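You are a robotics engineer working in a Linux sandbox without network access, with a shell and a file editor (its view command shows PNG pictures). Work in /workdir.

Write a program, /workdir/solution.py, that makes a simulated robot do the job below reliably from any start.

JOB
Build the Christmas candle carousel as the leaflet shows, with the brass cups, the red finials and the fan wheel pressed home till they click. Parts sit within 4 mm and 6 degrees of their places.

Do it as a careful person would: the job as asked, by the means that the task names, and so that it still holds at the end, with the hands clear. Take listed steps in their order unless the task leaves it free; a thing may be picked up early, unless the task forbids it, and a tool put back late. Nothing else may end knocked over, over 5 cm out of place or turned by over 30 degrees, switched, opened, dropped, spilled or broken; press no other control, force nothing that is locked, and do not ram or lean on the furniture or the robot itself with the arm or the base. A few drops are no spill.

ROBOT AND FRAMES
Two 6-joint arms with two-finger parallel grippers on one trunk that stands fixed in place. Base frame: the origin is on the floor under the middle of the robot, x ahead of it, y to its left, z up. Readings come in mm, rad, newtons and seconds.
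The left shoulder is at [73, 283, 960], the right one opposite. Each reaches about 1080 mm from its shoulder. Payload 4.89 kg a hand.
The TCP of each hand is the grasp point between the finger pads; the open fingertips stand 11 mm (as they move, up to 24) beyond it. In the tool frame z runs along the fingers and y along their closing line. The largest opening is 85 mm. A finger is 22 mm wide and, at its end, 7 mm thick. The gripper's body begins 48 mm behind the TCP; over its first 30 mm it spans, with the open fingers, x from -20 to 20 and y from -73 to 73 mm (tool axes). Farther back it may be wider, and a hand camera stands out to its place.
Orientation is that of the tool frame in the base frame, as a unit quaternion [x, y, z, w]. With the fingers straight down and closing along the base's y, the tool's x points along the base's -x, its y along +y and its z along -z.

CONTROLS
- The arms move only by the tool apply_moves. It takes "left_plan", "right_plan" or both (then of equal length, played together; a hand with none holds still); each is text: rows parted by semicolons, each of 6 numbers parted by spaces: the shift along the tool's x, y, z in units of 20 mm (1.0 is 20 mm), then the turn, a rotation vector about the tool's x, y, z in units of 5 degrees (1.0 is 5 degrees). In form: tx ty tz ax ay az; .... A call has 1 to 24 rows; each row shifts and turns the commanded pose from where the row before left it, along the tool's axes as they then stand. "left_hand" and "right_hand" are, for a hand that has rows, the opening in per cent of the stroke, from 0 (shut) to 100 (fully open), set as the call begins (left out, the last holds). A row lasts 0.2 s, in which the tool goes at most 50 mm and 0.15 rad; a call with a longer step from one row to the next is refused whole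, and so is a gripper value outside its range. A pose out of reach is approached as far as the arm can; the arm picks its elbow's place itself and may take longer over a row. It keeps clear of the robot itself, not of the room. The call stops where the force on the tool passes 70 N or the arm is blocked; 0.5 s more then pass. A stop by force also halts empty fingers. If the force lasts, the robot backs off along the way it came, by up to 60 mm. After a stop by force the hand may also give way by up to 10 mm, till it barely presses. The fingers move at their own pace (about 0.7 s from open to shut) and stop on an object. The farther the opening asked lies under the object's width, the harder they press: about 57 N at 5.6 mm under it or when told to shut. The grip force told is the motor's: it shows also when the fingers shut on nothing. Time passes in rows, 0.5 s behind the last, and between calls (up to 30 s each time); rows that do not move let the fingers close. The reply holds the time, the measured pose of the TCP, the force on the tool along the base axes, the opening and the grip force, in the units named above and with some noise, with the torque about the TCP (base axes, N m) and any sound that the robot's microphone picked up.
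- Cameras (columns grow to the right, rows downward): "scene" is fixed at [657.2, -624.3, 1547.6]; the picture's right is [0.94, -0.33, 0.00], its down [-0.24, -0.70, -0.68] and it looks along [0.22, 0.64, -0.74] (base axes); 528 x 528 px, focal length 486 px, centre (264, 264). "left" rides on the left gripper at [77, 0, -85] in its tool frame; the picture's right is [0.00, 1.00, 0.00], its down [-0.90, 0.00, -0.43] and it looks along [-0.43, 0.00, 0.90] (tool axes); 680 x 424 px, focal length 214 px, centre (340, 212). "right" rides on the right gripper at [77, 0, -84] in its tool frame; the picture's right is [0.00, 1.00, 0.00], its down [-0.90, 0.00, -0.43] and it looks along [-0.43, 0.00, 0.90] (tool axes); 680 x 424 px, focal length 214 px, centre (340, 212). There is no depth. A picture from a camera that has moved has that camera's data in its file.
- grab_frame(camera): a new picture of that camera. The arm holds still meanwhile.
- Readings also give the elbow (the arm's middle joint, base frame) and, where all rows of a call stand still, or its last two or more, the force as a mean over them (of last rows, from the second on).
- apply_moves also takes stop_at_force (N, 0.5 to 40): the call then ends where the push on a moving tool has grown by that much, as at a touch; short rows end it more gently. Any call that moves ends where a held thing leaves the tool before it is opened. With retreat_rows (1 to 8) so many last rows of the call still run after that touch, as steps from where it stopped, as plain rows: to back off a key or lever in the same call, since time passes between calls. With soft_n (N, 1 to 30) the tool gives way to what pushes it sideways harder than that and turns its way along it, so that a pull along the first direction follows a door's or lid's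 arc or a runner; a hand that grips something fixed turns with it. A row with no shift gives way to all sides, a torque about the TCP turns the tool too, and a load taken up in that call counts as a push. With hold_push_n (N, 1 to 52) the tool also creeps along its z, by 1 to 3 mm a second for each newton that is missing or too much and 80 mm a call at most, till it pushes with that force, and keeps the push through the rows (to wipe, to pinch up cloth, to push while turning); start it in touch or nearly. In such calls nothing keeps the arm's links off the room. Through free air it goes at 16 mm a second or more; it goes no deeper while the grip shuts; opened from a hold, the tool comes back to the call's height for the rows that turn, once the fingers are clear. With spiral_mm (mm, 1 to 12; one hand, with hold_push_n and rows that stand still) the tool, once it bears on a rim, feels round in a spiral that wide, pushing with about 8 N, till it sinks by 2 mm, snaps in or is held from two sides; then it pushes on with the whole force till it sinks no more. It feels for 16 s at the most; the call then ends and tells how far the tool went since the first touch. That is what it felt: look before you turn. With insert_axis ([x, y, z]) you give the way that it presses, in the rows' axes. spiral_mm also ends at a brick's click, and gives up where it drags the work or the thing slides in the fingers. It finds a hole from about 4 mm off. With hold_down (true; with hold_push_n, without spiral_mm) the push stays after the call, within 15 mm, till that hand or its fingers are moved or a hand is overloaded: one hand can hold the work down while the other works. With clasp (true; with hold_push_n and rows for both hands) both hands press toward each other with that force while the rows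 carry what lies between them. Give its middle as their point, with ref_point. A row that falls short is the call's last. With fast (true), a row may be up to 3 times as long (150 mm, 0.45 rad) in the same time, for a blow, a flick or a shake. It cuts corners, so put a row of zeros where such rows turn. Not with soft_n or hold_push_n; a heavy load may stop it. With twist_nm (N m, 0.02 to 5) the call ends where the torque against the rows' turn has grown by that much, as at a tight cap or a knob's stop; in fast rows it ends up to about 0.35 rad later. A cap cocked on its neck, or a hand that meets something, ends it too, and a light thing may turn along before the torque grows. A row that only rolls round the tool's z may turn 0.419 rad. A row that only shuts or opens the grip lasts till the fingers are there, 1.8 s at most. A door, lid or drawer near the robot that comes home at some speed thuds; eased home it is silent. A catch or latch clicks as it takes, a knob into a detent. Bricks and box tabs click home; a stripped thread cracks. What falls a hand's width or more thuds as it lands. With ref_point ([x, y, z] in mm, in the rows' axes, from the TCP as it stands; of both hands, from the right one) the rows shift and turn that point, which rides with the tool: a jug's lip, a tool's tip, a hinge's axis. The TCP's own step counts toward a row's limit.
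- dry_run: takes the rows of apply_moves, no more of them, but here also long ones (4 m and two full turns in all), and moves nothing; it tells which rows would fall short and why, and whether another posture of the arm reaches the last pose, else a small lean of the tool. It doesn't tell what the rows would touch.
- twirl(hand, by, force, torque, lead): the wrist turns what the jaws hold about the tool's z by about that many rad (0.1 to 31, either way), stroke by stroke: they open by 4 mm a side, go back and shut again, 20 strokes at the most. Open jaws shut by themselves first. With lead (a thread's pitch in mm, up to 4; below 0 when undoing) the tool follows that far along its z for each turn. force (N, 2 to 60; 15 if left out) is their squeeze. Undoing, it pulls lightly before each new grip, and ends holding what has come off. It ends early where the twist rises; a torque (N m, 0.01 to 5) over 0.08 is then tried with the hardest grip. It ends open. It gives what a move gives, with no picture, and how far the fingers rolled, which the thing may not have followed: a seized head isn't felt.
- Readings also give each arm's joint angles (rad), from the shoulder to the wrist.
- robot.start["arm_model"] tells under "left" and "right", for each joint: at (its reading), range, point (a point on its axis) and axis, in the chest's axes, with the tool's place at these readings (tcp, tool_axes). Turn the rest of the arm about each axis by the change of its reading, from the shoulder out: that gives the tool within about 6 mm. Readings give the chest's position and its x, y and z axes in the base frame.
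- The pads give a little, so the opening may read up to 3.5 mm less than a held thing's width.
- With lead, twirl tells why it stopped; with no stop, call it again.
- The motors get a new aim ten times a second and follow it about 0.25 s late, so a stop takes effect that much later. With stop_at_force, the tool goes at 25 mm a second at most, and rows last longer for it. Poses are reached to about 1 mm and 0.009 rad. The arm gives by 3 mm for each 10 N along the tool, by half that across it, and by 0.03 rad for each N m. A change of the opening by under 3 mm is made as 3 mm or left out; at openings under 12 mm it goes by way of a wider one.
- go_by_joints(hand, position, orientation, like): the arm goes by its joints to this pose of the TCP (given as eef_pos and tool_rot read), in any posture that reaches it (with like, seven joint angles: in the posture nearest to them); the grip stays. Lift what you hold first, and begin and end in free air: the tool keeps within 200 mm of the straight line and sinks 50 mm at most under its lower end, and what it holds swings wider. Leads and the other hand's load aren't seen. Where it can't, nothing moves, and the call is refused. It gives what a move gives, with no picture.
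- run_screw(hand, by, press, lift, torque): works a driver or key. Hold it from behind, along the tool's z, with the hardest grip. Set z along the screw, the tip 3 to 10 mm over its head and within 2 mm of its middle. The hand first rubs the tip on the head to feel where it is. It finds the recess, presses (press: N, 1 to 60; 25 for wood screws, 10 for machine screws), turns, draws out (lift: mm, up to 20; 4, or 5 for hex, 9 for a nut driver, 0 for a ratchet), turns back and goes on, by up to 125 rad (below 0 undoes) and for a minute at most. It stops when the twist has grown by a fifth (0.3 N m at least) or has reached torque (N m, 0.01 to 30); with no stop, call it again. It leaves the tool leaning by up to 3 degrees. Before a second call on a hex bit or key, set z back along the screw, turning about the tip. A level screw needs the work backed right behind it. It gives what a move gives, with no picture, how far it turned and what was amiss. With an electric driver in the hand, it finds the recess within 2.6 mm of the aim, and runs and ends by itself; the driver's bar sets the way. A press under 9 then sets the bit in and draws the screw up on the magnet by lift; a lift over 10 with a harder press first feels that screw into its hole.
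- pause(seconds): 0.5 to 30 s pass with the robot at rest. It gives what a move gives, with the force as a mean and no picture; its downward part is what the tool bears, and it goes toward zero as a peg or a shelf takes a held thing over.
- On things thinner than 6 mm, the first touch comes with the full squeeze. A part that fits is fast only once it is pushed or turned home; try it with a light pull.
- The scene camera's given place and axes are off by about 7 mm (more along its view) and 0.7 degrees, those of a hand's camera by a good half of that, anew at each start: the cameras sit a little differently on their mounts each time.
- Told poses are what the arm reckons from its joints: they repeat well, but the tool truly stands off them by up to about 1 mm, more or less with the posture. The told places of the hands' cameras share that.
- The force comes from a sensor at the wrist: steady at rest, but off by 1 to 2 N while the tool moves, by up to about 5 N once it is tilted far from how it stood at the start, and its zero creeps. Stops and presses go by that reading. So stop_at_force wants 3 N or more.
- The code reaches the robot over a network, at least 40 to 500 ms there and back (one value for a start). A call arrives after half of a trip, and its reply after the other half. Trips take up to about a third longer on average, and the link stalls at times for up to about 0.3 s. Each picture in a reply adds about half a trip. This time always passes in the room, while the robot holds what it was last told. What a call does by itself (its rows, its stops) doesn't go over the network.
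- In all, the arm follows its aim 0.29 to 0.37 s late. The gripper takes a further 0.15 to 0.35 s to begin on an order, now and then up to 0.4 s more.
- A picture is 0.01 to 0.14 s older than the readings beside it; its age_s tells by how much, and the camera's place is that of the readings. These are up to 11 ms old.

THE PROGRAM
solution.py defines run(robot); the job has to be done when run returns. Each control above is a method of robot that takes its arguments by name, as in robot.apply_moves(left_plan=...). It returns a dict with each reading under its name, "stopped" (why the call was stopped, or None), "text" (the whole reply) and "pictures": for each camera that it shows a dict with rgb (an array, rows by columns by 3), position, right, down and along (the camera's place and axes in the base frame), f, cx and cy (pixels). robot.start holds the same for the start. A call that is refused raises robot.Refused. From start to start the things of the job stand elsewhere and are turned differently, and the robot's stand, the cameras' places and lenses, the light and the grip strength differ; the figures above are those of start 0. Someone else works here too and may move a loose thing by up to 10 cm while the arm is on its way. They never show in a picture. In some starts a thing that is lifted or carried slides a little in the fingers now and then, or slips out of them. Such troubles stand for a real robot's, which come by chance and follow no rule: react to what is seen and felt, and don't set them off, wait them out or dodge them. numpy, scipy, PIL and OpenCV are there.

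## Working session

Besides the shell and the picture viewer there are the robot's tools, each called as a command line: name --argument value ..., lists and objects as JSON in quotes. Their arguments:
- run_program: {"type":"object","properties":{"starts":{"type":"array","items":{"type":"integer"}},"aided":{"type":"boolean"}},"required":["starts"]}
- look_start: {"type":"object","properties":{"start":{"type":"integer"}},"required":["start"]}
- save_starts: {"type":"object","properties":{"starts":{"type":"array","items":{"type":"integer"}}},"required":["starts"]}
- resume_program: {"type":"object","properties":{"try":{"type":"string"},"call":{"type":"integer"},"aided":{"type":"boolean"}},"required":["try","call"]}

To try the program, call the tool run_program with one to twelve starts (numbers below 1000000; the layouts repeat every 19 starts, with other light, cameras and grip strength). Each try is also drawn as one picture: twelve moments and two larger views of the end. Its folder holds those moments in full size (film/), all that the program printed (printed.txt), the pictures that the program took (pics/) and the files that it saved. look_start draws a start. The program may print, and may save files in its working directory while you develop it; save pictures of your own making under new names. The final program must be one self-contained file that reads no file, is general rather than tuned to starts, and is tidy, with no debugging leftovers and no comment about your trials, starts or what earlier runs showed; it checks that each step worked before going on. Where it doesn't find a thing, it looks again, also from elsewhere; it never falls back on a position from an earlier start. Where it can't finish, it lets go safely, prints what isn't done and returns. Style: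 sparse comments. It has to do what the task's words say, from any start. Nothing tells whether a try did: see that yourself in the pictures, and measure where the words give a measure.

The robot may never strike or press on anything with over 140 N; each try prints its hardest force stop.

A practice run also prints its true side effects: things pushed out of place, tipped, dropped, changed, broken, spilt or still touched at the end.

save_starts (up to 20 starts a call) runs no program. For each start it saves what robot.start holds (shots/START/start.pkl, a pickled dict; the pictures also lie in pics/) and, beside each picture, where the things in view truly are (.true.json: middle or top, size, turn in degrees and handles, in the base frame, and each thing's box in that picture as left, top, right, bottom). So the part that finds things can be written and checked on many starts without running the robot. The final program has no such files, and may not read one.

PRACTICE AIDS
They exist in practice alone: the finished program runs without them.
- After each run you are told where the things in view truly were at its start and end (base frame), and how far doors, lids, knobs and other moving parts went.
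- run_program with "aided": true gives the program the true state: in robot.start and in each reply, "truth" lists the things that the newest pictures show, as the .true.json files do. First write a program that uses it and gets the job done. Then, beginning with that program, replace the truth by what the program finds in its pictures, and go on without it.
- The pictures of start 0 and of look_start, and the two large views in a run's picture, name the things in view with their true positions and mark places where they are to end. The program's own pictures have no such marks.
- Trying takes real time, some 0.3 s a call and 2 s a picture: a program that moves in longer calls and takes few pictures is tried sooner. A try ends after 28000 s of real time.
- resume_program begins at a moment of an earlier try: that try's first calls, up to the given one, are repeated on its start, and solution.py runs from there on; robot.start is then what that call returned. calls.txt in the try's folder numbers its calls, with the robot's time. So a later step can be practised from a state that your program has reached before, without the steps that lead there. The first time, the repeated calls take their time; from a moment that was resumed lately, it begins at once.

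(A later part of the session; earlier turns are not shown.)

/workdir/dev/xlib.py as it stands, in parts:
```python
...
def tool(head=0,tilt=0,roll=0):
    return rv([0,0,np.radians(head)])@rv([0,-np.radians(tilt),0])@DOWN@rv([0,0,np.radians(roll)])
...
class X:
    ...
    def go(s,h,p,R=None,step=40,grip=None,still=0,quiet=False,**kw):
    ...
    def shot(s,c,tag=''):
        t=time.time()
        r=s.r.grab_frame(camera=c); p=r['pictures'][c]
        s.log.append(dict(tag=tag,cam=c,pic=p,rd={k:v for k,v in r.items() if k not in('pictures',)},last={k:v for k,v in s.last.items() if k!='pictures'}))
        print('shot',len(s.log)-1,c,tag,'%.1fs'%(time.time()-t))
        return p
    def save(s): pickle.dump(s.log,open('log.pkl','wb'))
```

```bash
cd /workdir; ls -R runs | head -80; head -60 runs/002_start4/printed.txt | cut -c1-1500; head -20 runs/002_start4/calls.txt | cut -c1-300
```

```text
runs:
002_start4

runs/002_start4:
calls.txt
film
film.png
log.pkl
pics
printed.txt
solution.py

runs/002_start4/film:
00_0s.png
01_4s.png
02_9s.png
03_22s.png
04_29s.png
05_35s.png
06_41s.png
07_47s.png
08_54s.png
09_66s.png
10_72s.png
11_74s.png

runs/002_start4/pics:
000_left.json
000_left.png
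000_right.json
000_right.png
000_scene.json
000_scene.png
002_left.json
002_left.png
004_scene.json
004_scene.png
006_left.json
006_left.png
009_left.json
009_left.png
011_left.json
011_left.png
013_left.json
013_left.png
016_left.json
016_left.png
018_left.json
018_left.png
022_left.json
022_left.png
024_left.json
024_left.png
030_left.json
030_left.png
033_left.json
033_left.png
038_right.json
038_right.png
043_right.json
043_right.png
048_right.json
048_right.png
052_right.json
052_right.png
054_right.json
054_right.png
058_right.json
058_right.png
061_right.json
061_right.png
064_right.json
064_right.png
['Refused', 'start']
[{'name': 'carousel base', 'centre': [828.0, 85.0, 750.0], 'size': [210.0, 210.0, 20.0], 'yaw': -88.0, 'tilt': 0, 'foot_top_z': [740.0, 760.0]}, {'name': 'turntable', 'centre': [923.0, -324.0, 831.0], 'size': [104.0, 104.0, 182.0], 'yaw': 111.0, 'tilt': 0, 'foot_top_z': [740.0, 922.0]}, {'name': 'fir tree', 'centre': [601.0, 367.0, 772.0], 'size': [27.0, 27.0, 65.0], 'yaw': 67.0, 'tilt': 0, 'foot_top_z': [740.0, 805.0]}, {'name': 'fir tree', 'centre': [770.0, 464.0, 772.0], 'size': [27.0, 27.0, 65.0], 'yaw': 129.0, 'tilt': 0, 'foot_top_z': [740.0, 805.0]}, {'name': 'fir tree', 'centre': [666.0, 70.0, 772.0], 'size': [27.0, 27.0, 65.0], 'yaw': -63.0, 'tilt': 0, 'foot_top_z': [740.0, 805.0]}, {'name': 'pillar', 'centre': [699.0, 388.0, 821.0], 'size': [24.0, 24.0, 149.0], 'yaw': -86.0, 'tilt': 0, 'foot_top_z': [747.0, 896.0]}, {'name': 'pillar', 'centre': [703.0, 328.0, 821.0], 'size': [24.0, 24.0, 149.0], 'yaw': -86.0, 'tilt': 0, 'foot_top_z': [747.0, 896.0]}, {'name': 'cross bar', 'centre': [690.0, 50.0, 747.0], 'size': [190.0, 26.0, 14.0], 'yaw': -90.0, 'tilt': 0, 'foot_top_z': [740.0, 754.0]}, {'name': 'candle', 'centre': [759.0, -157.0, 778.0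], 'size': [14.0, 14.0, 68.0], 'yaw': -90.0, 'tilt': 0, 'foot_top_z': [744.0, 812.0]}, {'name': 'candle', 'centre': [759.0, -219.0, 778.0], 'size': [14.0, 14.0, 68.0], 'yaw': -90.0, 'tilt': 0, 'foot_top_z': [744.0, 812.0]}, {'name': 'candle', 'centre': [759.0, -281.0, 778.0], 'size': [14.0, 14.0, 68.0], 'yaw': -90.0, 'tilt': 0, 'foot_t
go left [ 650.  300. 1000.] err [0.2 0.  0.1] [-0.11  0.11  0.11] F [-0.8, -0.1, 0.2] w 85.2 0.0 None t 1.6 [] 1.1s
t: 1.6
left_eef_pos: [650.2, 300.0, 1000.1]
left_tool_rot: [-0.001, 1.0, -0.001, -0.001]
left_contact_force: [-0.8, -0.1, 0.2]
left_torque: [0.02, -0.13, 0.0]
left_width: 85.2
left_finger_force: 0.0
left_joint angles: [-0.024, 0.278, 0.0, 1.621, 1.899, 1.569, -0.024]
left_elbow: [176.9, 416.2, 1369.0]
right_eef_pos: [526.3, -193.5, 1053.7]
right_tool_rot: [0.001, 1.0, 0.0, 0.0]
right_contact_force: [0.0, -0.1, 0.0]
right_torque: [-0.01, -0.01, -0.01]
right_width: 85.2
right_finger_force: 0.1
right_joint angles: [0.19, 0.045, 0.0, 1.754, 1.799, 1.571, 0.192]
right_elbow: [76.9, -410.1, 1385.2]
left joints allow a turn about the tool's z of: [2.967, -2.967]
chest position: [-0.0, -0.2, 960.0]
chest axes: [[1.0, 0.0, 0.0], [0.0, 1.0, 0.0], [0.0, 0.0, 1.0]]
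dict_keys(['stopped', 'text', 't', 'left_eef_pos', 'left_tool_rot', 'left_contact_force', 'left_torque', 'left_width', 'left_finger_force', 'left_joint angles', 'left_elbow', 'right_eef_pos', 'right_tool_rot', 'right_contact_force', 'right_torque', 'right_width', 'right_finger_force', 'right_joint angles', 'right_elbow', "left joints allow a turn about the tool's z of", 'chest position', 'chest axes', 'truth', 'pictures'])
taken
dict_keys(['stopped', 'text', 'taken', 'truth', 'pictures'])
go right [ 600. -300. 1000.] err [ 0.  -0.4  0.2] [0.11 0.11 0.  ] F [0.2, -0.3, 0.1] w 85.2 0.0 None t 3.7 [] 1.0s
shot 0 scene  0.5s
go left [ 800.  100. 1000.] err [-0.1  0.9  0.5] [-0.15  0.1  -0.04] F [-0.7, 0.1, -0.1] w 85.2 0.0 None t 7.3 [] 1.7s
shot 1 left over 0.5s
go left [ 950.  130. 1000.] err [-0.6  0.1  0.2] [-0.15  0.22 -0.15] F [-1.0, 1.5, 0.1] w 85.2 0.1 None t 9.4 [] 1.0s
shot 2 left leaflet 0.6s
go left [1000.  130.  960.] err [-0.1 -0.6  0.1] [-0.16  0.07 -0.16] F [-0.8, 1.8, -0.2] w 85.2 0.0 None t 12.1 [] 1.4s
shot 3 left leaflet 0.5s
go left [1000.   60.  900.] err [-0.7 -0.6  0.2] [-0.05  0.06 -0.13] F [-0.7, 1.3, 0.1] w 85.2 0.1 None t 14.0 [] 1.0s
shot 4 left leaflet 0.5s
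go left [1000.  200.  900.] err [ 0.2 -1.1 -0.8] [-0.16  0.07 -0.16] F [-0.5, 1.0, -0.3] w 85.2 0.2 None t 17.0 [] 1.5s
shot 5 left leaflet 0.6s
go left [850.  85. 830.] err [-0.3  0.2  0.5] [-0.12 -0.1  -0.1 ] F [-0.4, -0.1, 0.0] w 85.2 0.0 None t 20.4 [] 1.9s
shot 6 left base 0.6s
go left [830.  85. 950.] err [-0.2  0.3 -0.7] [-0.12 -0.1  -0.1 ] F [-0.5, -0.3, -0.7] w 85.2 0.1 None t 22.5 [] 1.2s
go left [900. 330. 950.] err [ 0.1  0.1 -0.1] [-0.11  0.23 -0.23] F [-1.1, -0.3, 0.1] w 85.2 0.0 None t 24.9 [] 1.7s
shot 7 left fan 0.6s
go left [900. 330. 830.] err [0.2 0.1 0. ] [-0.11  0.23 -0.23] F [-1.0, -0.1, 0.3] w 85.2 0.0 None t 26.9 [] 1.1s
shot 8 left fan 0.6s
go left [ 900.  330. 1000.] err [ 0.3  0.1 -0.7] [-0.11  0.11 -0.23] F [-0.8, -0.3, -0.5] w 85.2 0.0 None t 29.2 [] 1.3s
go left [ 500.  370. 1000.] err [-1.  -0.4 -0.2] [-0.11 -0.11 -0.23] F [-0.5, -0.6, 0.3] w 85.2 0.1 None t 32.3 [] 2.1s
go left [560. 367. 800.] err [-0.3  0.3  0. ] [-0.05  0.08  0.1 ] F [0.1, 2.7, 0.4] w 85.2 0.1 None t 34.8 [] 1.5s
shot 9 left tree side 1.0s
go left [480. 367. 850.] err [ 23.1   0.1 -14.2] [ 0.05 -0.03  0.15] F [0.0, 2.8, -0.2] w 85.2 0.0 None t 36.7 [] 1.0s
go left [620. 360. 920.] err [ 22.4   0.  -14.3] [-0.05  0.08  0.1 ] F [-0.9, 2.2, 0.0] w 85.2 0.1 None t 38.4 [] 1.0s
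shot 10 left pillar side 0.5s
go left [ 500.  400. 1000.] err [ 22.8  -0.8 -14.2] [-0.23 -0.11 -0.11] F [-0.7, 0.1, 0.0] w 85.2 0.2 None t 41.3 [] 1.9s
go right [ 500. -338.  900.] err [-0.7  0.1  0.7] [ 0.   -0.03  0.  ] F [-2.6, -0.8, 1.0] w 85.2 0.1 None t 43.6 [] 1.6s
go right [ 600. -338.  790.] err [0.3 0.2 0.3] [ 0.2  -0.03  0.11] F [-3.4, -1.3, 0.8] w 85.2 0.0 None t 45.3 [] 1.2s
shot 11 right cup side 0.9s
go right [ 560. -338.  800.] err [-0.4  0.5  0.2] [ 0.15 -0.03 -0.05] F [-2.9, -1.0, 1.1] w 85.2 0.0 None t 47.0 [] 0.7s
go right [ 560. -192.  800.] err [-0.1  0.6 -0.2] [ 0.05 -0.03 -0.1 ] F [-2.6, -0.7, 1.3] w 85.2 0.2 None t 48.7 [] 1.2s
go right [ 610. -192.  790.] err [0.2 0.  0.2] [ 0.1  -0.03  0.05] F [-3.0, -0.8, 1.0] w 85.2 0.1 None t 50.0 [] 0.8s
shot 12 right finial side 0.7s
1 1.6 s apply_moves
2 1.9 s grab_frame
3 3.7 s apply_moves
4 4.0 s grab_frame
5 7.3 s apply_moves
6 7.6 s grab_frame
7 9.4 s apply_moves
8 9.7 s grab_frame
9 12.1 s apply_moves
10 12.3 s grab_frame
11 14.0 s apply_moves
12 14.2 s grab_frame
13 17.0 s apply_moves
14 17.2 s grab_frame
15 20.4 s apply_moves
16 20.6 s grab_frame
17 22.5 s apply_moves
18 24.9 s apply_moves
19 25.2 s grab_frame
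20 26.9 s apply_moves
```

View /workdir/runs/002_start4/film.png

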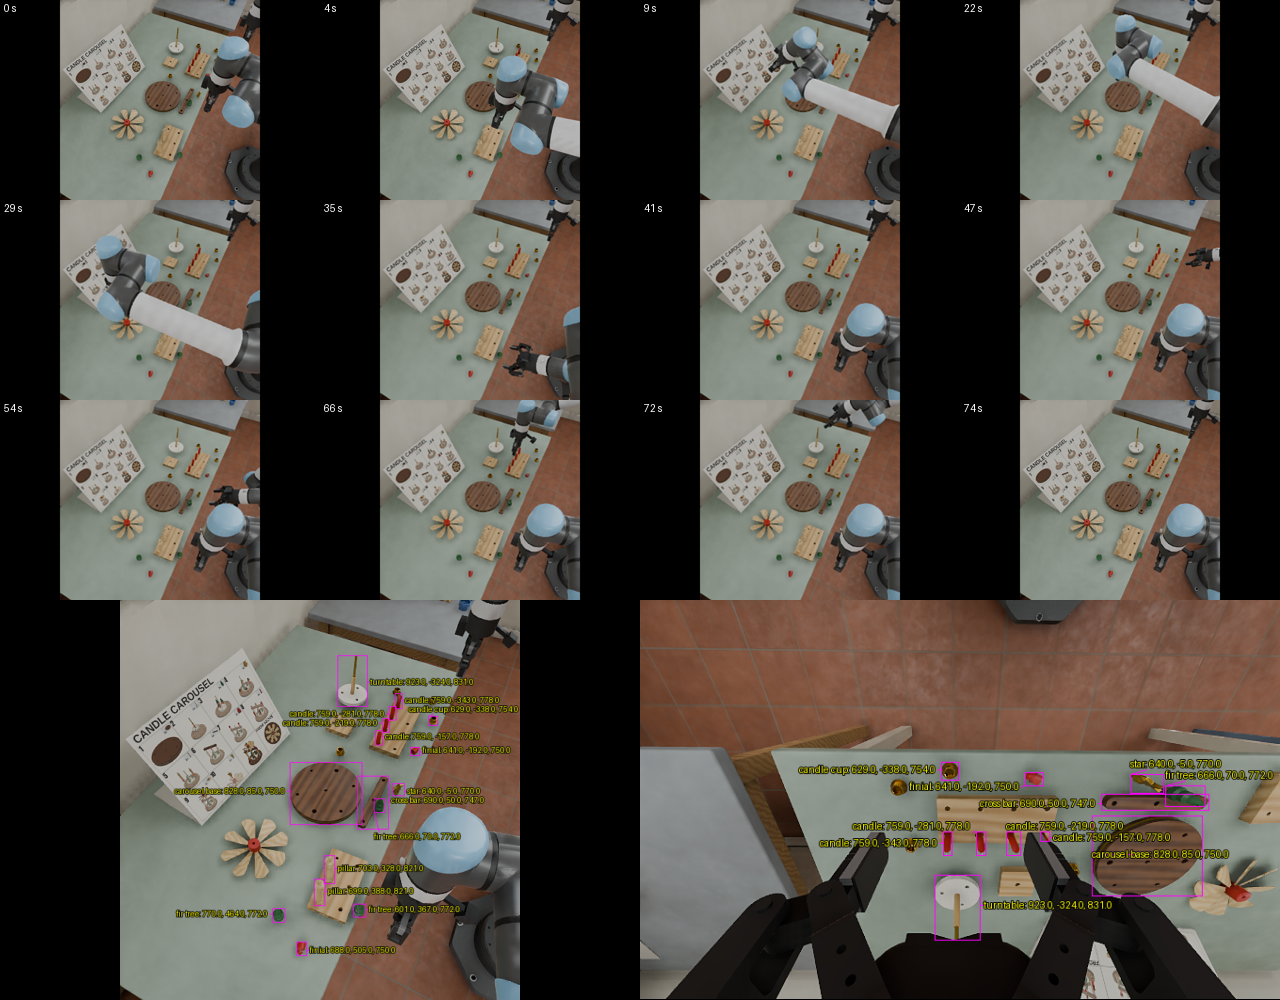

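```bash
cd /workdir; cat > dev/view.py <<'E'
import pickle,sys,numpy as np,cv2
def load(run): return pickle.load(open(f'/workdir/runs/{run}/log.pkl','rb'))
def sheet(ims,cols,out):
    h=max(i.shape[0] for i in ims); w=max(i.shape[1] for i in ims)
    rows=(len(ims)+cols-1)//cols
    W=np.zeros((rows*h,cols*w,3),np.uint8)
    for k,i in enumerate(ims): W[k//cols*h:k//cols*h+i.shape[0],k%cols*w:k%cols*w+i.shape[1]]=i
    cv2.imwrite('/workdir/pics/'+out,W[...,::-1])
def crop(im,c,w,h,z):
    M=np.array([[z,0,(w/2-c[0])*z],[0,z,(h/2-c[1])*z]],float)
    return cv2.warpAffine(im,M,(int(w*z),int(h*z)),flags=cv2.INTER_CUBIC)
def lab(im,t):
    im=np.ascontiguousarray(im).copy(); cv2.putText(im,str(t),(4,16),0,0.55,(0,0,0),3); cv2.putText(im,str(t),(4,16),0,0.55,(255,255,0),1); return im
E
python3 -c "
import sys; sys.path.insert(0,'dev')
from view import *
L=load('002_start4')
sheet([cv2.resize(L[i]['pic']['rgb'][::-1,::-1],None,fx=2,fy=2,interpolation=cv2.INTER_CUBIC) for i in (3,)],1,'a.png')
sheet([lab(L[i]['pic']['rgb'][::-1,::-1],i) for i in (4,5,6,7,8,9)],2,'b.png')
sheet([lab(L[i]['pic']['rgb'][::-1,::-1],i) for i in (10,11,12,13,14,15,16,17)],2,'c.png')
"
```

```text
(no output)
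```

View /workdir/pics/b.png

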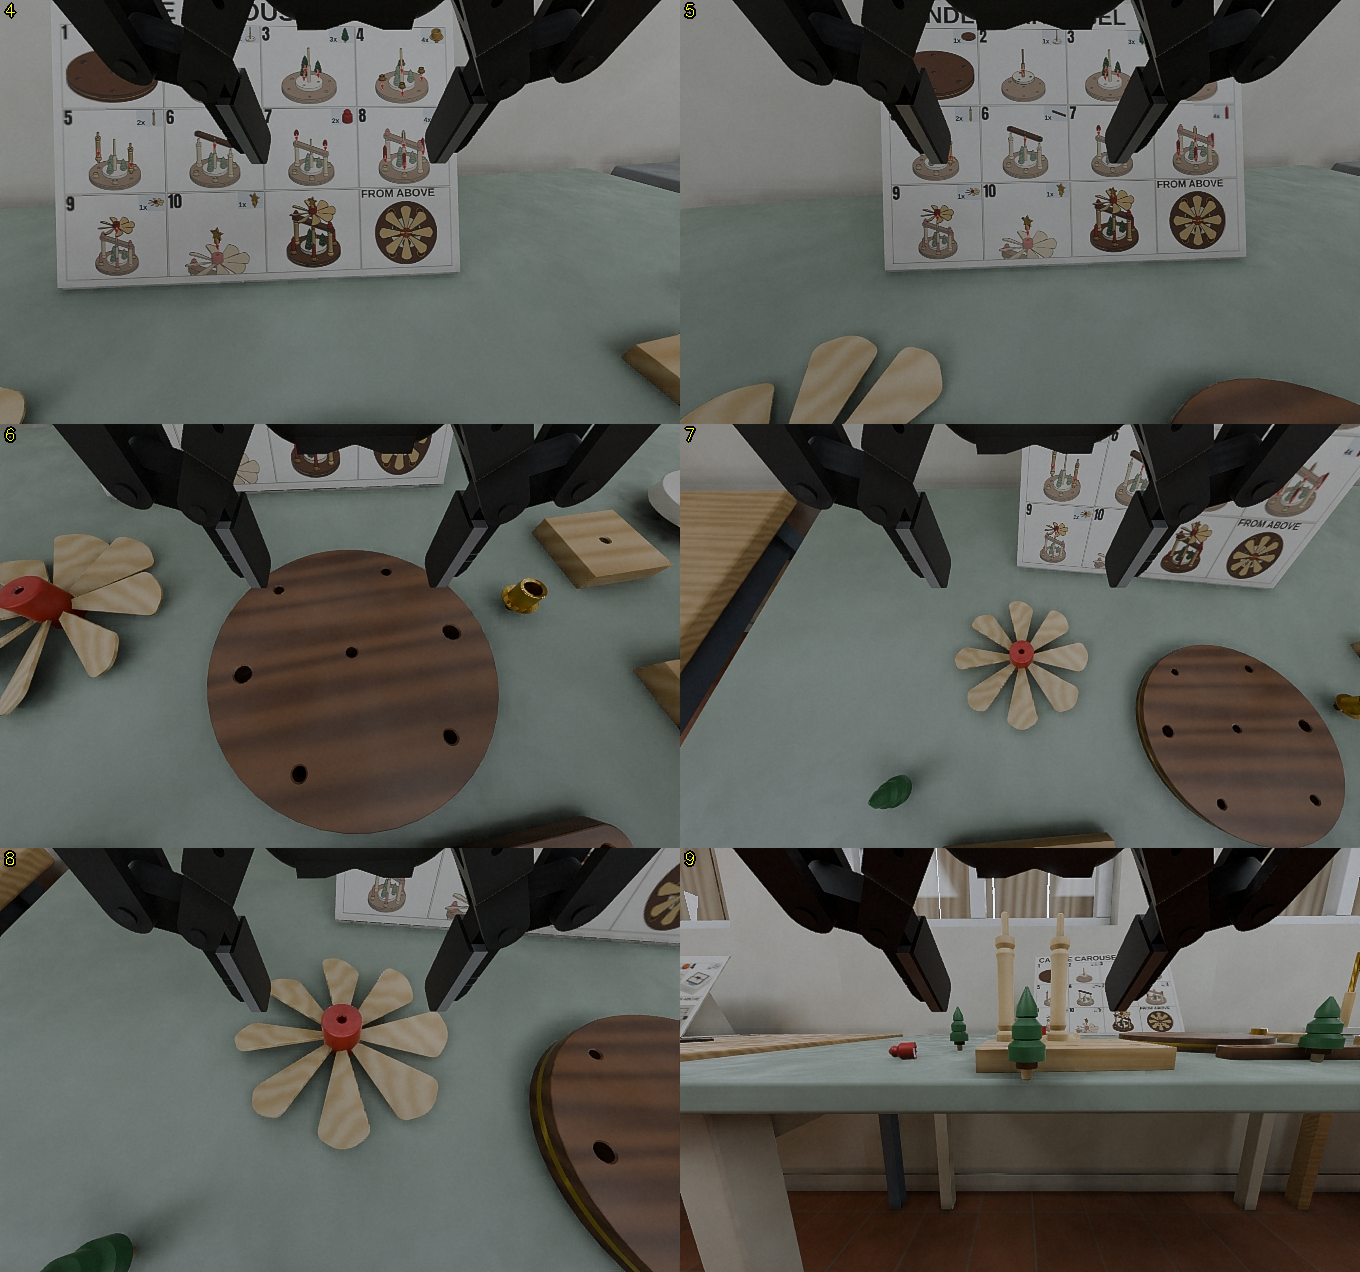

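View /workdir/pics/c.png

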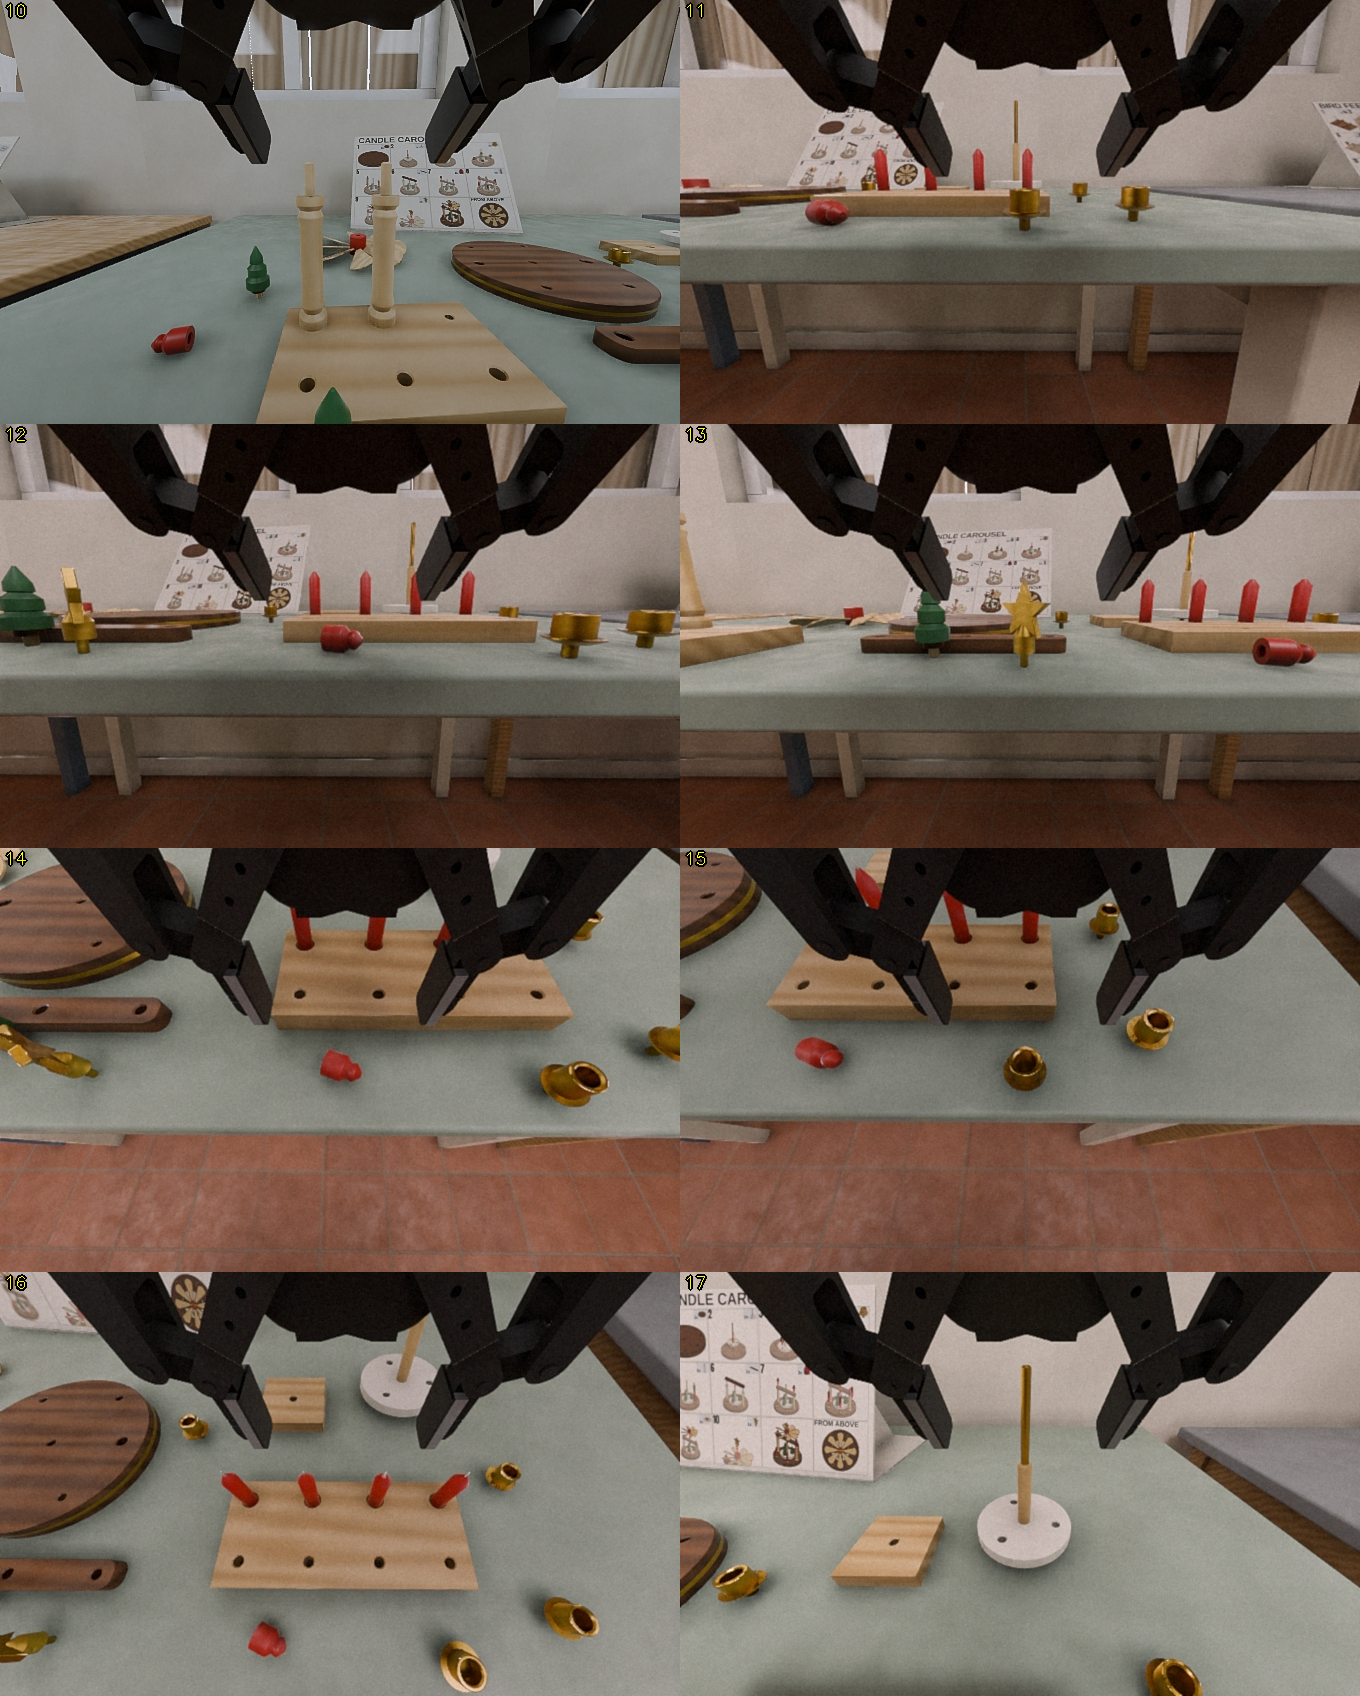

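```bash
cd /workdir; python3 -c "
import sys; sys.path.insert(0,'dev')
from view import *
L=load('002_start4')
I=lambda i:L[i]['pic']['rgb'][::-1,::-1]
g=lambda im,k:np.clip(im*k,0,255).astype(np.uint8)
sheet([g(crop(I(4),(257,150),420,290,3.6),1.7)],1,'a.png')
sheet([crop(I(9),(346,185),110,110,4),crop(I(10),(346,200),110,110,4),crop(I(10),(346,300),110,110,4),crop(I(11),(344,205),60,60,7.33),crop(I(13),(344,200),110,110,4),crop(I(13),(600,228),80,80,5.5),crop(I(6),(300,345),60,60,7.33),crop(I(8),(342,180),60,60,7.33),crop(I(15),(345,220),60,60,7.33)],3,'b.png')
"
```

```text
(no output)
```

View /workdir/pics/a.png

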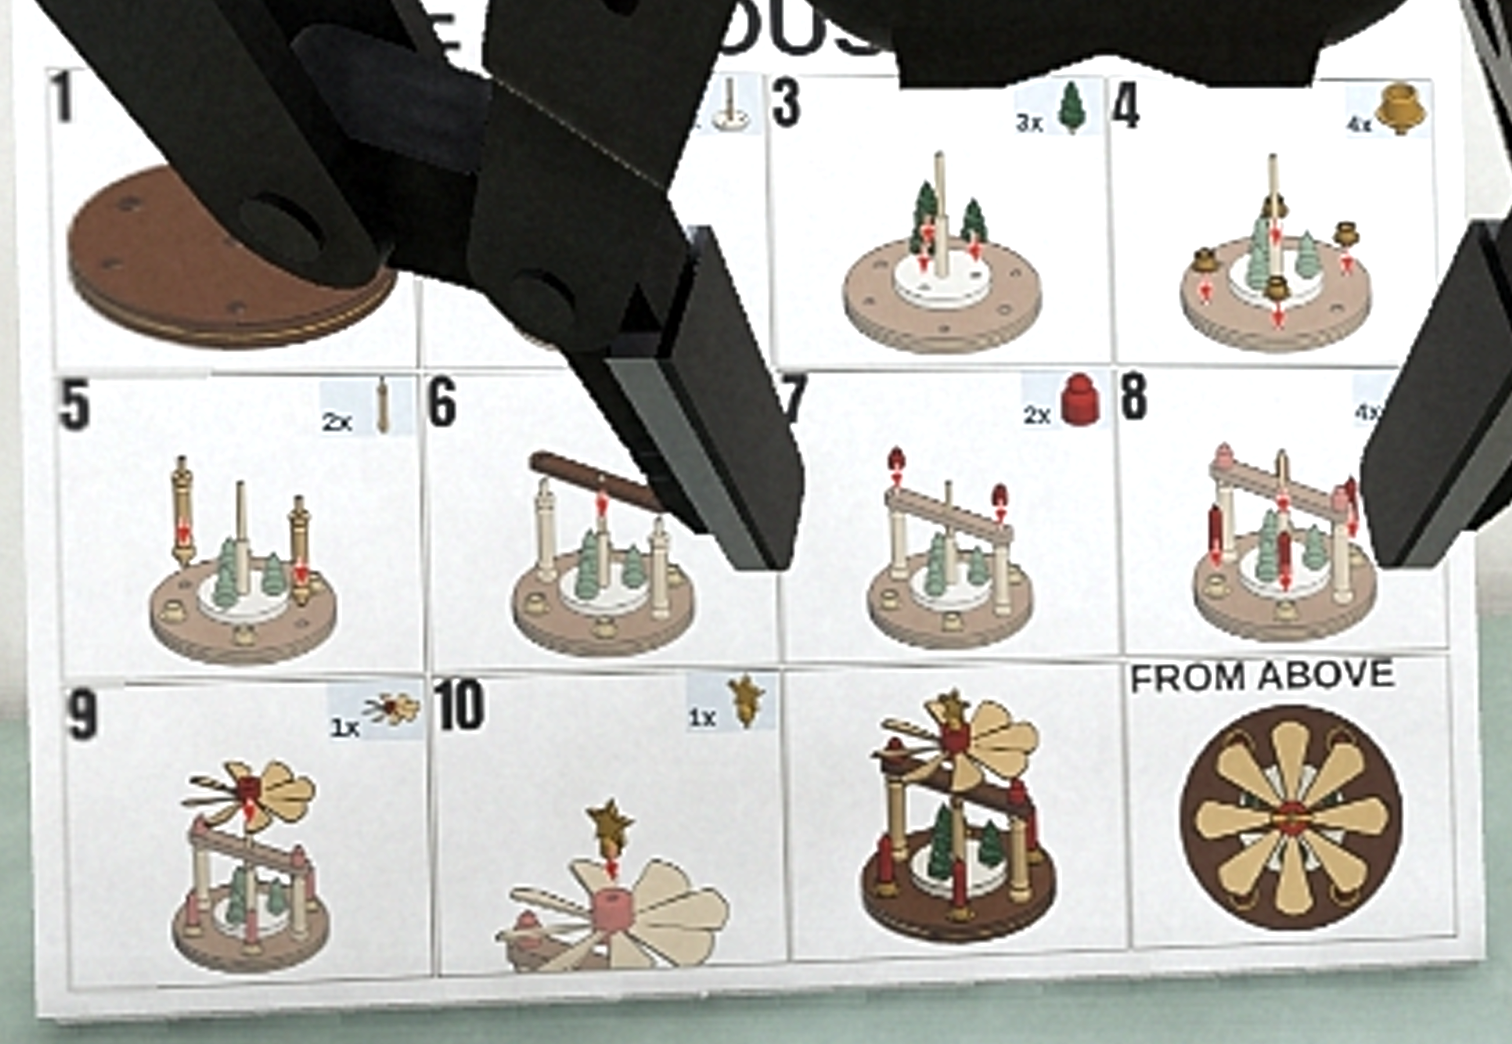

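View /workdir/pics/b.png

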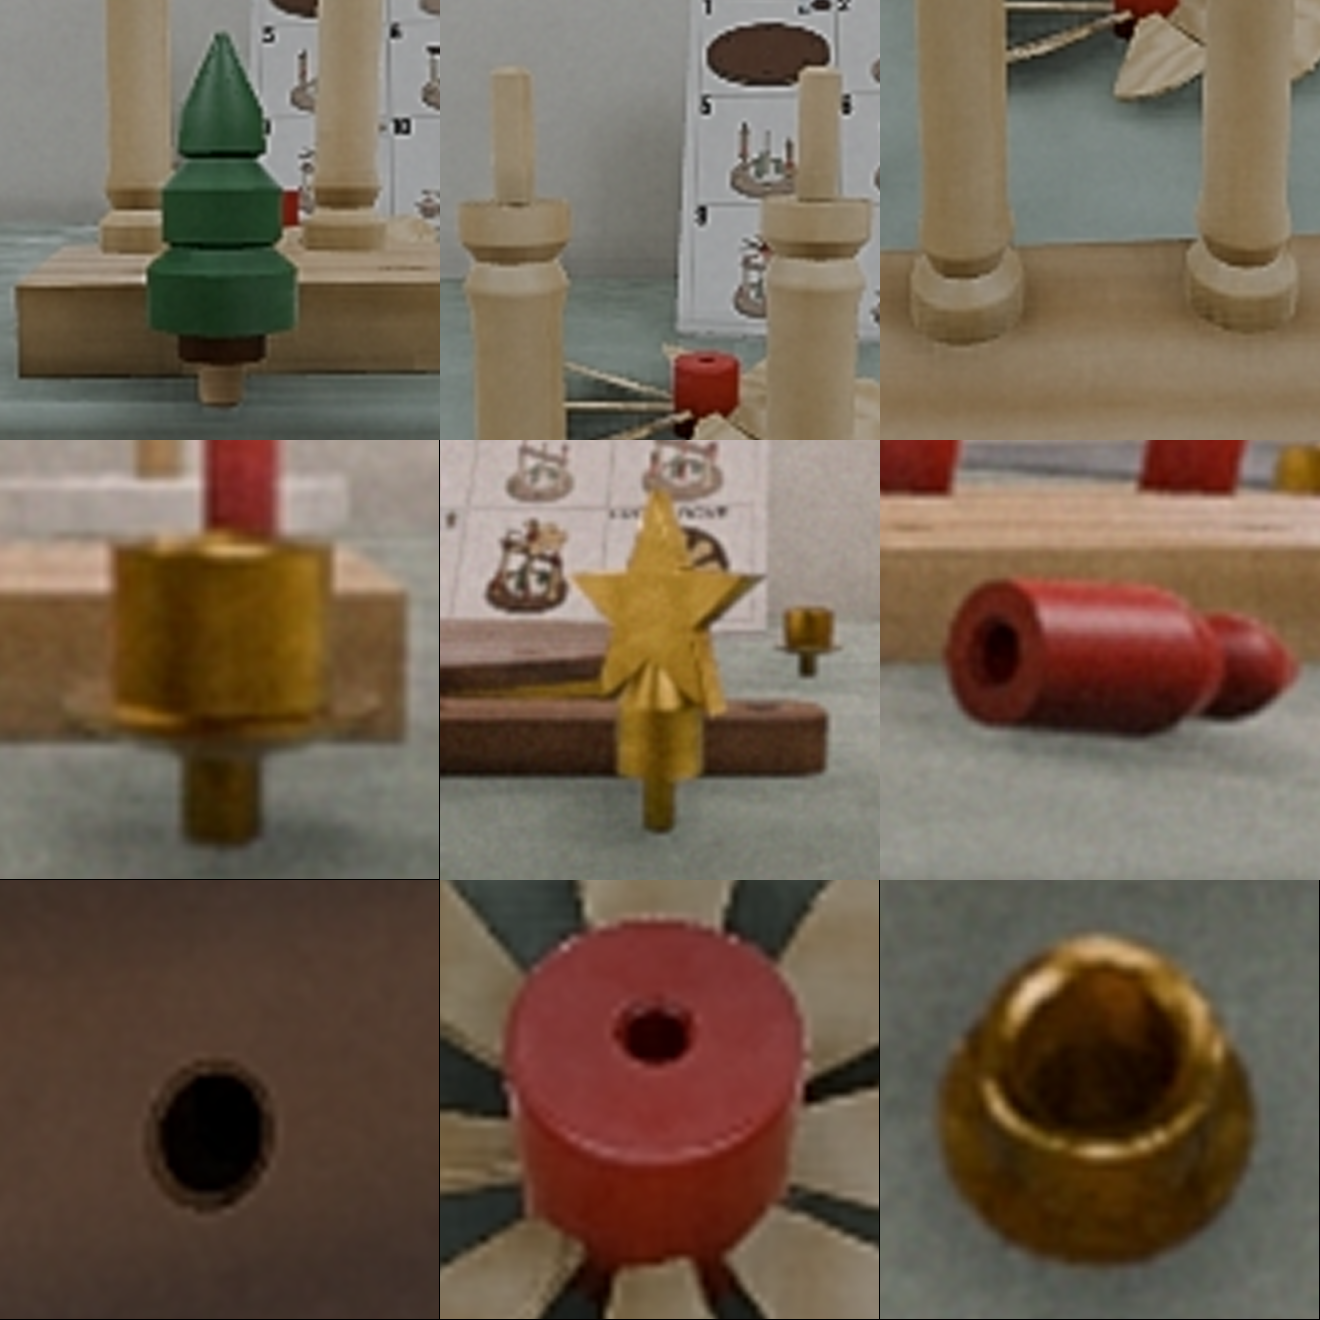

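```bash
cd /workdir; cat > dev/e2.py <<'E'
def run(robot):
    x=X(robot)
    # right: finger shapes at several openings
    x.go('right',[640,-300,1000],tool(0,0))
    x.go('left',[600,400,1000],tool(0,0))
    for g in (100,60,40,25,10,0):
        x.go('right',[640,-300,1000],grip=g,still=5); x.shot('right','g%d'%g)
    # pick a cup and look at it
    x.go('right',[629,-338,850],tool(0,0),grip=55); x.shot('right','cup above')
    x.go('right',[629,-338,770],step=20); x.shot('right','cup between')
    x.go('right',[629,-338,770],grip=0,still=6); x.shot('right','cup held')
    x.go('right',[629,-338,850]); x.shot('right','cup held')
    x.go('right',[770,-100,950],tool(0,0))
    x.go('left',[740,60,900],tool(-60,40)); x.shot('left','see right')
    x.go('left',[760,0,900],tool(-75,50)); x.shot('left','see right')
    x.go('left',[790,-30,915],tool(-75,50)); x.shot('left','see right'); x.shot('scene')
    x.go('left',[740,100,950],tool(-60,40))
    x.go('right',[629,-338,950])
    x.go('right',[629,-338,775]); x.go('right',[629,-338,770]); x.go('right',[629,-338,770],grip=55,still=5); x.go('right',[629,-338,950]); x.shot('right','put back')
    # base
    x.go('left',[828,130,950],tool(-20,0),grip=0); x.shot('left','base')
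    x.go('left',[790,215,850],tool(-20,0))
    x.go('left',[790,215,772],tool(-20,0))
    for k in range(1,9):
        x.go('left',[790+6*k,215-10*k,772],step=5,stop_at_force=25)
        if x.last['stopped']: break
    x.go('left',x.cmd['left'][0]+[0,10,100]); x.shot('left','base')
    x.save()
E
cat dev/xlib.py dev/e2.py > solution.py
```

```text
(no output)
```

run_program --starts '[4]'

```text
start 4: the program ran to its end; ended at 73 s after 51 calls; force stops 0; side effects: none; picture: runs/003_start4/film.png
truly, at the start (base frame, mm): carousel base middle [828.0, 85.0, 750.0], turned -88.0 degrees; turntable middle [923.0, -324.0, 831.0], turned 111.0 degrees; fir tree middle [601.0, 367.0, 772.0], turned 67.0 degrees; fir tree middle [770.0, 464.0, 772.0], turned 129.0 degrees; fir tree middle [666.0, 70.0, 772.0], turned -63.0 degrees; pillar middle [699.0, 388.0, 821.0], turned -86.0 degrees; pillar middle [703.0, 328.0, 821.0], turned -86.0 degrees; cross bar middle [690.0, 50.0, 747.0], turned -90.0 degrees; candle middle [759.0, -157.0, 778.0], turned -90.0 degrees; candle middle [759.0, -219.0, 778.0], turned -90.0 degrees; candle middle [759.0, -281.0, 778.0], turned -90.0 degrees; candle middle [759.0, -343.0, 778.0], turned -90.0 degrees; star middle [640.0, -5.0, 770.0], turned 54.0 degrees; finial middle [688.0, 505.0, 750.0], turned 105.0 degrees; finial middle [641.0, -192.0, 750.0], turned -112.0 degrees; candle cup middle [629.0, -338.0, 754.0], turned 12.0 degrees
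truly, at the end (base frame, mm): carousel base middle [847.0, 18.0, 750.0], turned -93.0 degrees; turntable middle [923.0, -324.0, 831.0], turned 111.0 degrees; fir tree middle [601.0, 367.0, 772.0], turned 67.0 degrees; fir tree middle [770.0, 464.0, 772.0], turned 129.0 degrees; fir tree middle [666.0, 70.0, 772.0], turned -63.0 degrees; pillar middle [699.0, 388.0, 821.0], turned -86.0 degrees; pillar middle [703.0, 328.0, 821.0], turned -86.0 degrees; cross bar middle [690.0, 50.0, 747.0], turned -90.0 degrees; candle middle [759.0, -157.0, 778.0], turned -90.0 degrees; candle middle [759.0, -219.0, 778.0], turned -90.0 degrees; candle middle [759.0, -281.0, 778.0], turned -90.0 degrees; candle middle [759.0, -343.0, 778.0], turned -90.0 degrees; star middle [640.0, -5.0, 770.0], turned 54.0 degrees; finial middle [688.0, 505.0, 750.0], turned 105.0 degrees; finial middle [641.0, -192.0, 750.0], turned -112.0 degrees; candle cup middle [628.0, -337.0, 754.0], turned 13.0 degrees
ight 1.2s
go left [760.   0. 900.] err [-1.   0.   0.4] [-0.07  0.09  0.02] F [-0.5, 0.7, 0.3] w 85.2 0.0 None t 38.5 [] 1.7s
shot 11 left see right 0.8s
go left [790. -30. 915.] err [-0.5 -0.2  0. ] [-0.03  0.06 -0.06] F [-0.2, 0.7, -0.2] w 85.2 0.0 None t 40.3 [] 1.4s
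shot 12 left see right 0.7s
shot 13 scene  0.7s
go left [740. 100. 950.] err [-0.4  0.2 -0.3] [-0.3  -0.16  0.2 ] F [-0.5, 0.4, -1.0] w 85.2 0.0 None t 42.8 [] 1.8s
go right [ 629. -338.  950.] err [-0.9 -0.3 -0.2] [ 0.    0.23 -0.11] F [-0.1, -0.5, 0.4] w 29.2 60.7 None t 45.1 [] 2.4s
go right [ 629. -338.  775.] err [-0.6  0.6 -0.2] [0.   0.11 0.  ] F [-0.1, -0.3, 0.4] w 29.2 60.2 None t 47.0 [] 1.9s
go right [ 629. -338.  770.] err [-0.2  0.5  0.7] [0.   0.23 0.  ] F [0.0, -0.2, 1.9] w 29.2 60.5 None t 48.1 [] 1.2s
go right [ 629. -338.  770.] err [-0.3  0.5  0.7] [0.   0.23 0.  ] F [0.4, -0.5, 0.4] w 47.2 0.0 None t 50.6 [] 1.4s
go right [ 629. -338.  950.] err [-0.7  0.5  0.2] [0.   0.11 0.  ] F [0.0, -0.4, -0.2] w 47.2 0.1 None t 52.5 [] 1.1s
shot 14 right put back 0.7s
go left [828. 130. 950.] err [ 0.1  0.  -0.3] [-0.13 -0.09  0.08] F [-0.9, 0.0, -0.3] w 0.0 42.5 None t 55.9 [] 1.9s
shot 15 left base 0.6s
go left [790. 215. 850.] err [-0.2  0.   0.7] [-0.25 -0.07  0.08] F [-0.9, -0.4, 0.2] w 0.0 43.1 None t 58.0 [] 1.2s
go left [790. 215. 772.] err [-0.3  0.   0.1] [-0.13 -0.09  0.08] F [-0.7, -0.4, 0.7] w 0.0 42.5 None t 59.3 [] 1.0s
go left [796. 205. 772.] err [-0.2  0.1  0.3] [-0.13 -0.09  0.08] F [-0.8, -0.3, 0.0] w 0.0 42.6 None t 60.8 [] 1.0s
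go left [802. 195. 772.] err [-1.   0.5  0.4] [-0.13 -0.09  0.08] F [-1.3, 1.0, -0.8] w 0.0 43.1 None t 62.3 [] 1.3s
go left [808. 185. 772.] err [0.1 0.4 0. ] [-0.13 -0.09  0.08] F [-2.0, 2.7, 0.7] w 0.0 42.7 None t 63.8 [] 1.5s
go left [814. 175. 772.] err [-0.4  0.8  0.5] [-0.13 -0.09  0.08] F [-1.4, 2.0, 1.1] w 0.0 42.9 None t 65.3 [] 1.7s
go left [820. 165. 772.] err [-0.5  1.5  0.4] [-0.13 -0.09  0.08] F [-1.7, 2.8, 1.1] w 0.0 42.9 None t 66.8 [] 1.3s
go left [826. 155. 772.] err [-0.9  0.8  0.2] [-0.13 -0.09  0.08] F [-1.6, 2.3, 0.9] w 0.0 42.7 None t 68.3 [] 1.5s
go left [832. 145. 772.] err [-0.1  1.7  2.2] [-0.15 -0.21  0.08] F [-2.6, 3.5, 3.2] w 0.0 43.2 None t 69.8 [] 1.6s
go left [838. 135. 772.] err [-0.1  2.2  2.3] [-0.13 -0.09  0.08] F [-2.6, 3.9, 4.5] w 0.0 43.6 None t 71.3 [] 1.9s
go left [838. 145. 872.] err [-0.2  1.1 -0.3] [-0.15 -0.21  0.08] F [-0.8, -0.3, -0.2] w 0.0 42.7 None t 72.8 [] 1.4s
shot 16 left base 0.5s
```

```bash
cd /workdir; head -22 runs/003_start4/printed.txt | grep go | cut -c1-200; python3 -c "
import sys; sys.path.insert(0,'dev')
from view import *
L=load('003_start4')
I=lambda i:L[i]['pic']['rgb'][::-1,::-1]
g=lambda im:(255*(im/255.)**0.6).astype(np.uint8)
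sheet([lab(g(I(i)),i) for i in (0,2,5,7,9,10,11,12)],2,'a.png')
"
```

```text
go right [ 640. -300. 1000.] err [ 0.3 -0.3  0.3] [ 0.11  0.11 -0.11] F [-0.5, 0.0, -0.1] w 85.2 0.1 None t 1.8 [] 1.3s
go left [ 600.  400. 1000.] err [ 0.2  0.5 -0.1] [-0.23  0.    0.11] F [-0.4, -0.6, -0.5] w 85.2 0.0 None t 3.9 [] 1.5s
go right [ 640. -300. 1000.] err [-0.1 -0.2  0.2] [ 0.    0.   -0.11] F [-0.3, 0.1, 0.4] w 85.2 0.0 None t 6.0 [] 1.5s
go right [ 640. -300. 1000.] err [-0.1 -0.2  0.2] [ 0.    0.   -0.11] F [0.0, -0.1, 0.4] w 51.2 0.0 None t 9.1 [] 1.7s
go right [ 640. -300. 1000.] err [-0.1 -0.2  0.2] [ 0.    0.   -0.11] F [-0.5, -0.2, 0.4] w 34.0 0.1 None t 12.0 [] 1.6s
go right [ 640. -300. 1000.] err [-0.1 -0.2  0.2] [ 0.    0.   -0.11] F [-0.3, -0.5, 0.3] w 21.2 0.1 None t 15.4 [] 2.0s
go right [ 640. -300. 1000.] err [-0.1 -0.2  0.2] [ 0.    0.   -0.11] F [-0.3, -0.2, 0.5] w 8.5 0.0 None t 18.3 [] 1.6s
go right [ 640. -300. 1000.] err [-0.1 -0.2  0.2] [ 0.    0.   -0.11] F [-0.3, -0.4, 0.4] w 0.0 48.3 None t 21.2 [] 1.7s
go right [ 629. -338.  850.] err [-0.7  0.1  0.2] [0.   0.23 0.  ] F [-0.4, -0.5, 0.9] w 46.8 0.1 None t 23.3 [] 1.2s
go right [ 629. -338.  770.] err [-0.1 -0.3  0.4] [0.   0.23 0.  ] F [-0.4, -0.5, 0.6] w 46.8 0.1 None t 25.4 [] 1.2s
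go right [ 629. -338.  770.] err [ 0.  -0.3  0.7] [0.   0.23 0.  ] F [-0.3, -0.3, 1.2] w 29.2 60.4 None t 28.9 [] 2.8s
go right [ 629. -338.  850.] err [ 0.2 -0.2  0.1] [0.   0.23 0.  ] F [-0.1, -0.3, -0.6] w 29.2 61.0 None t 30.7 [] 1.5s
```

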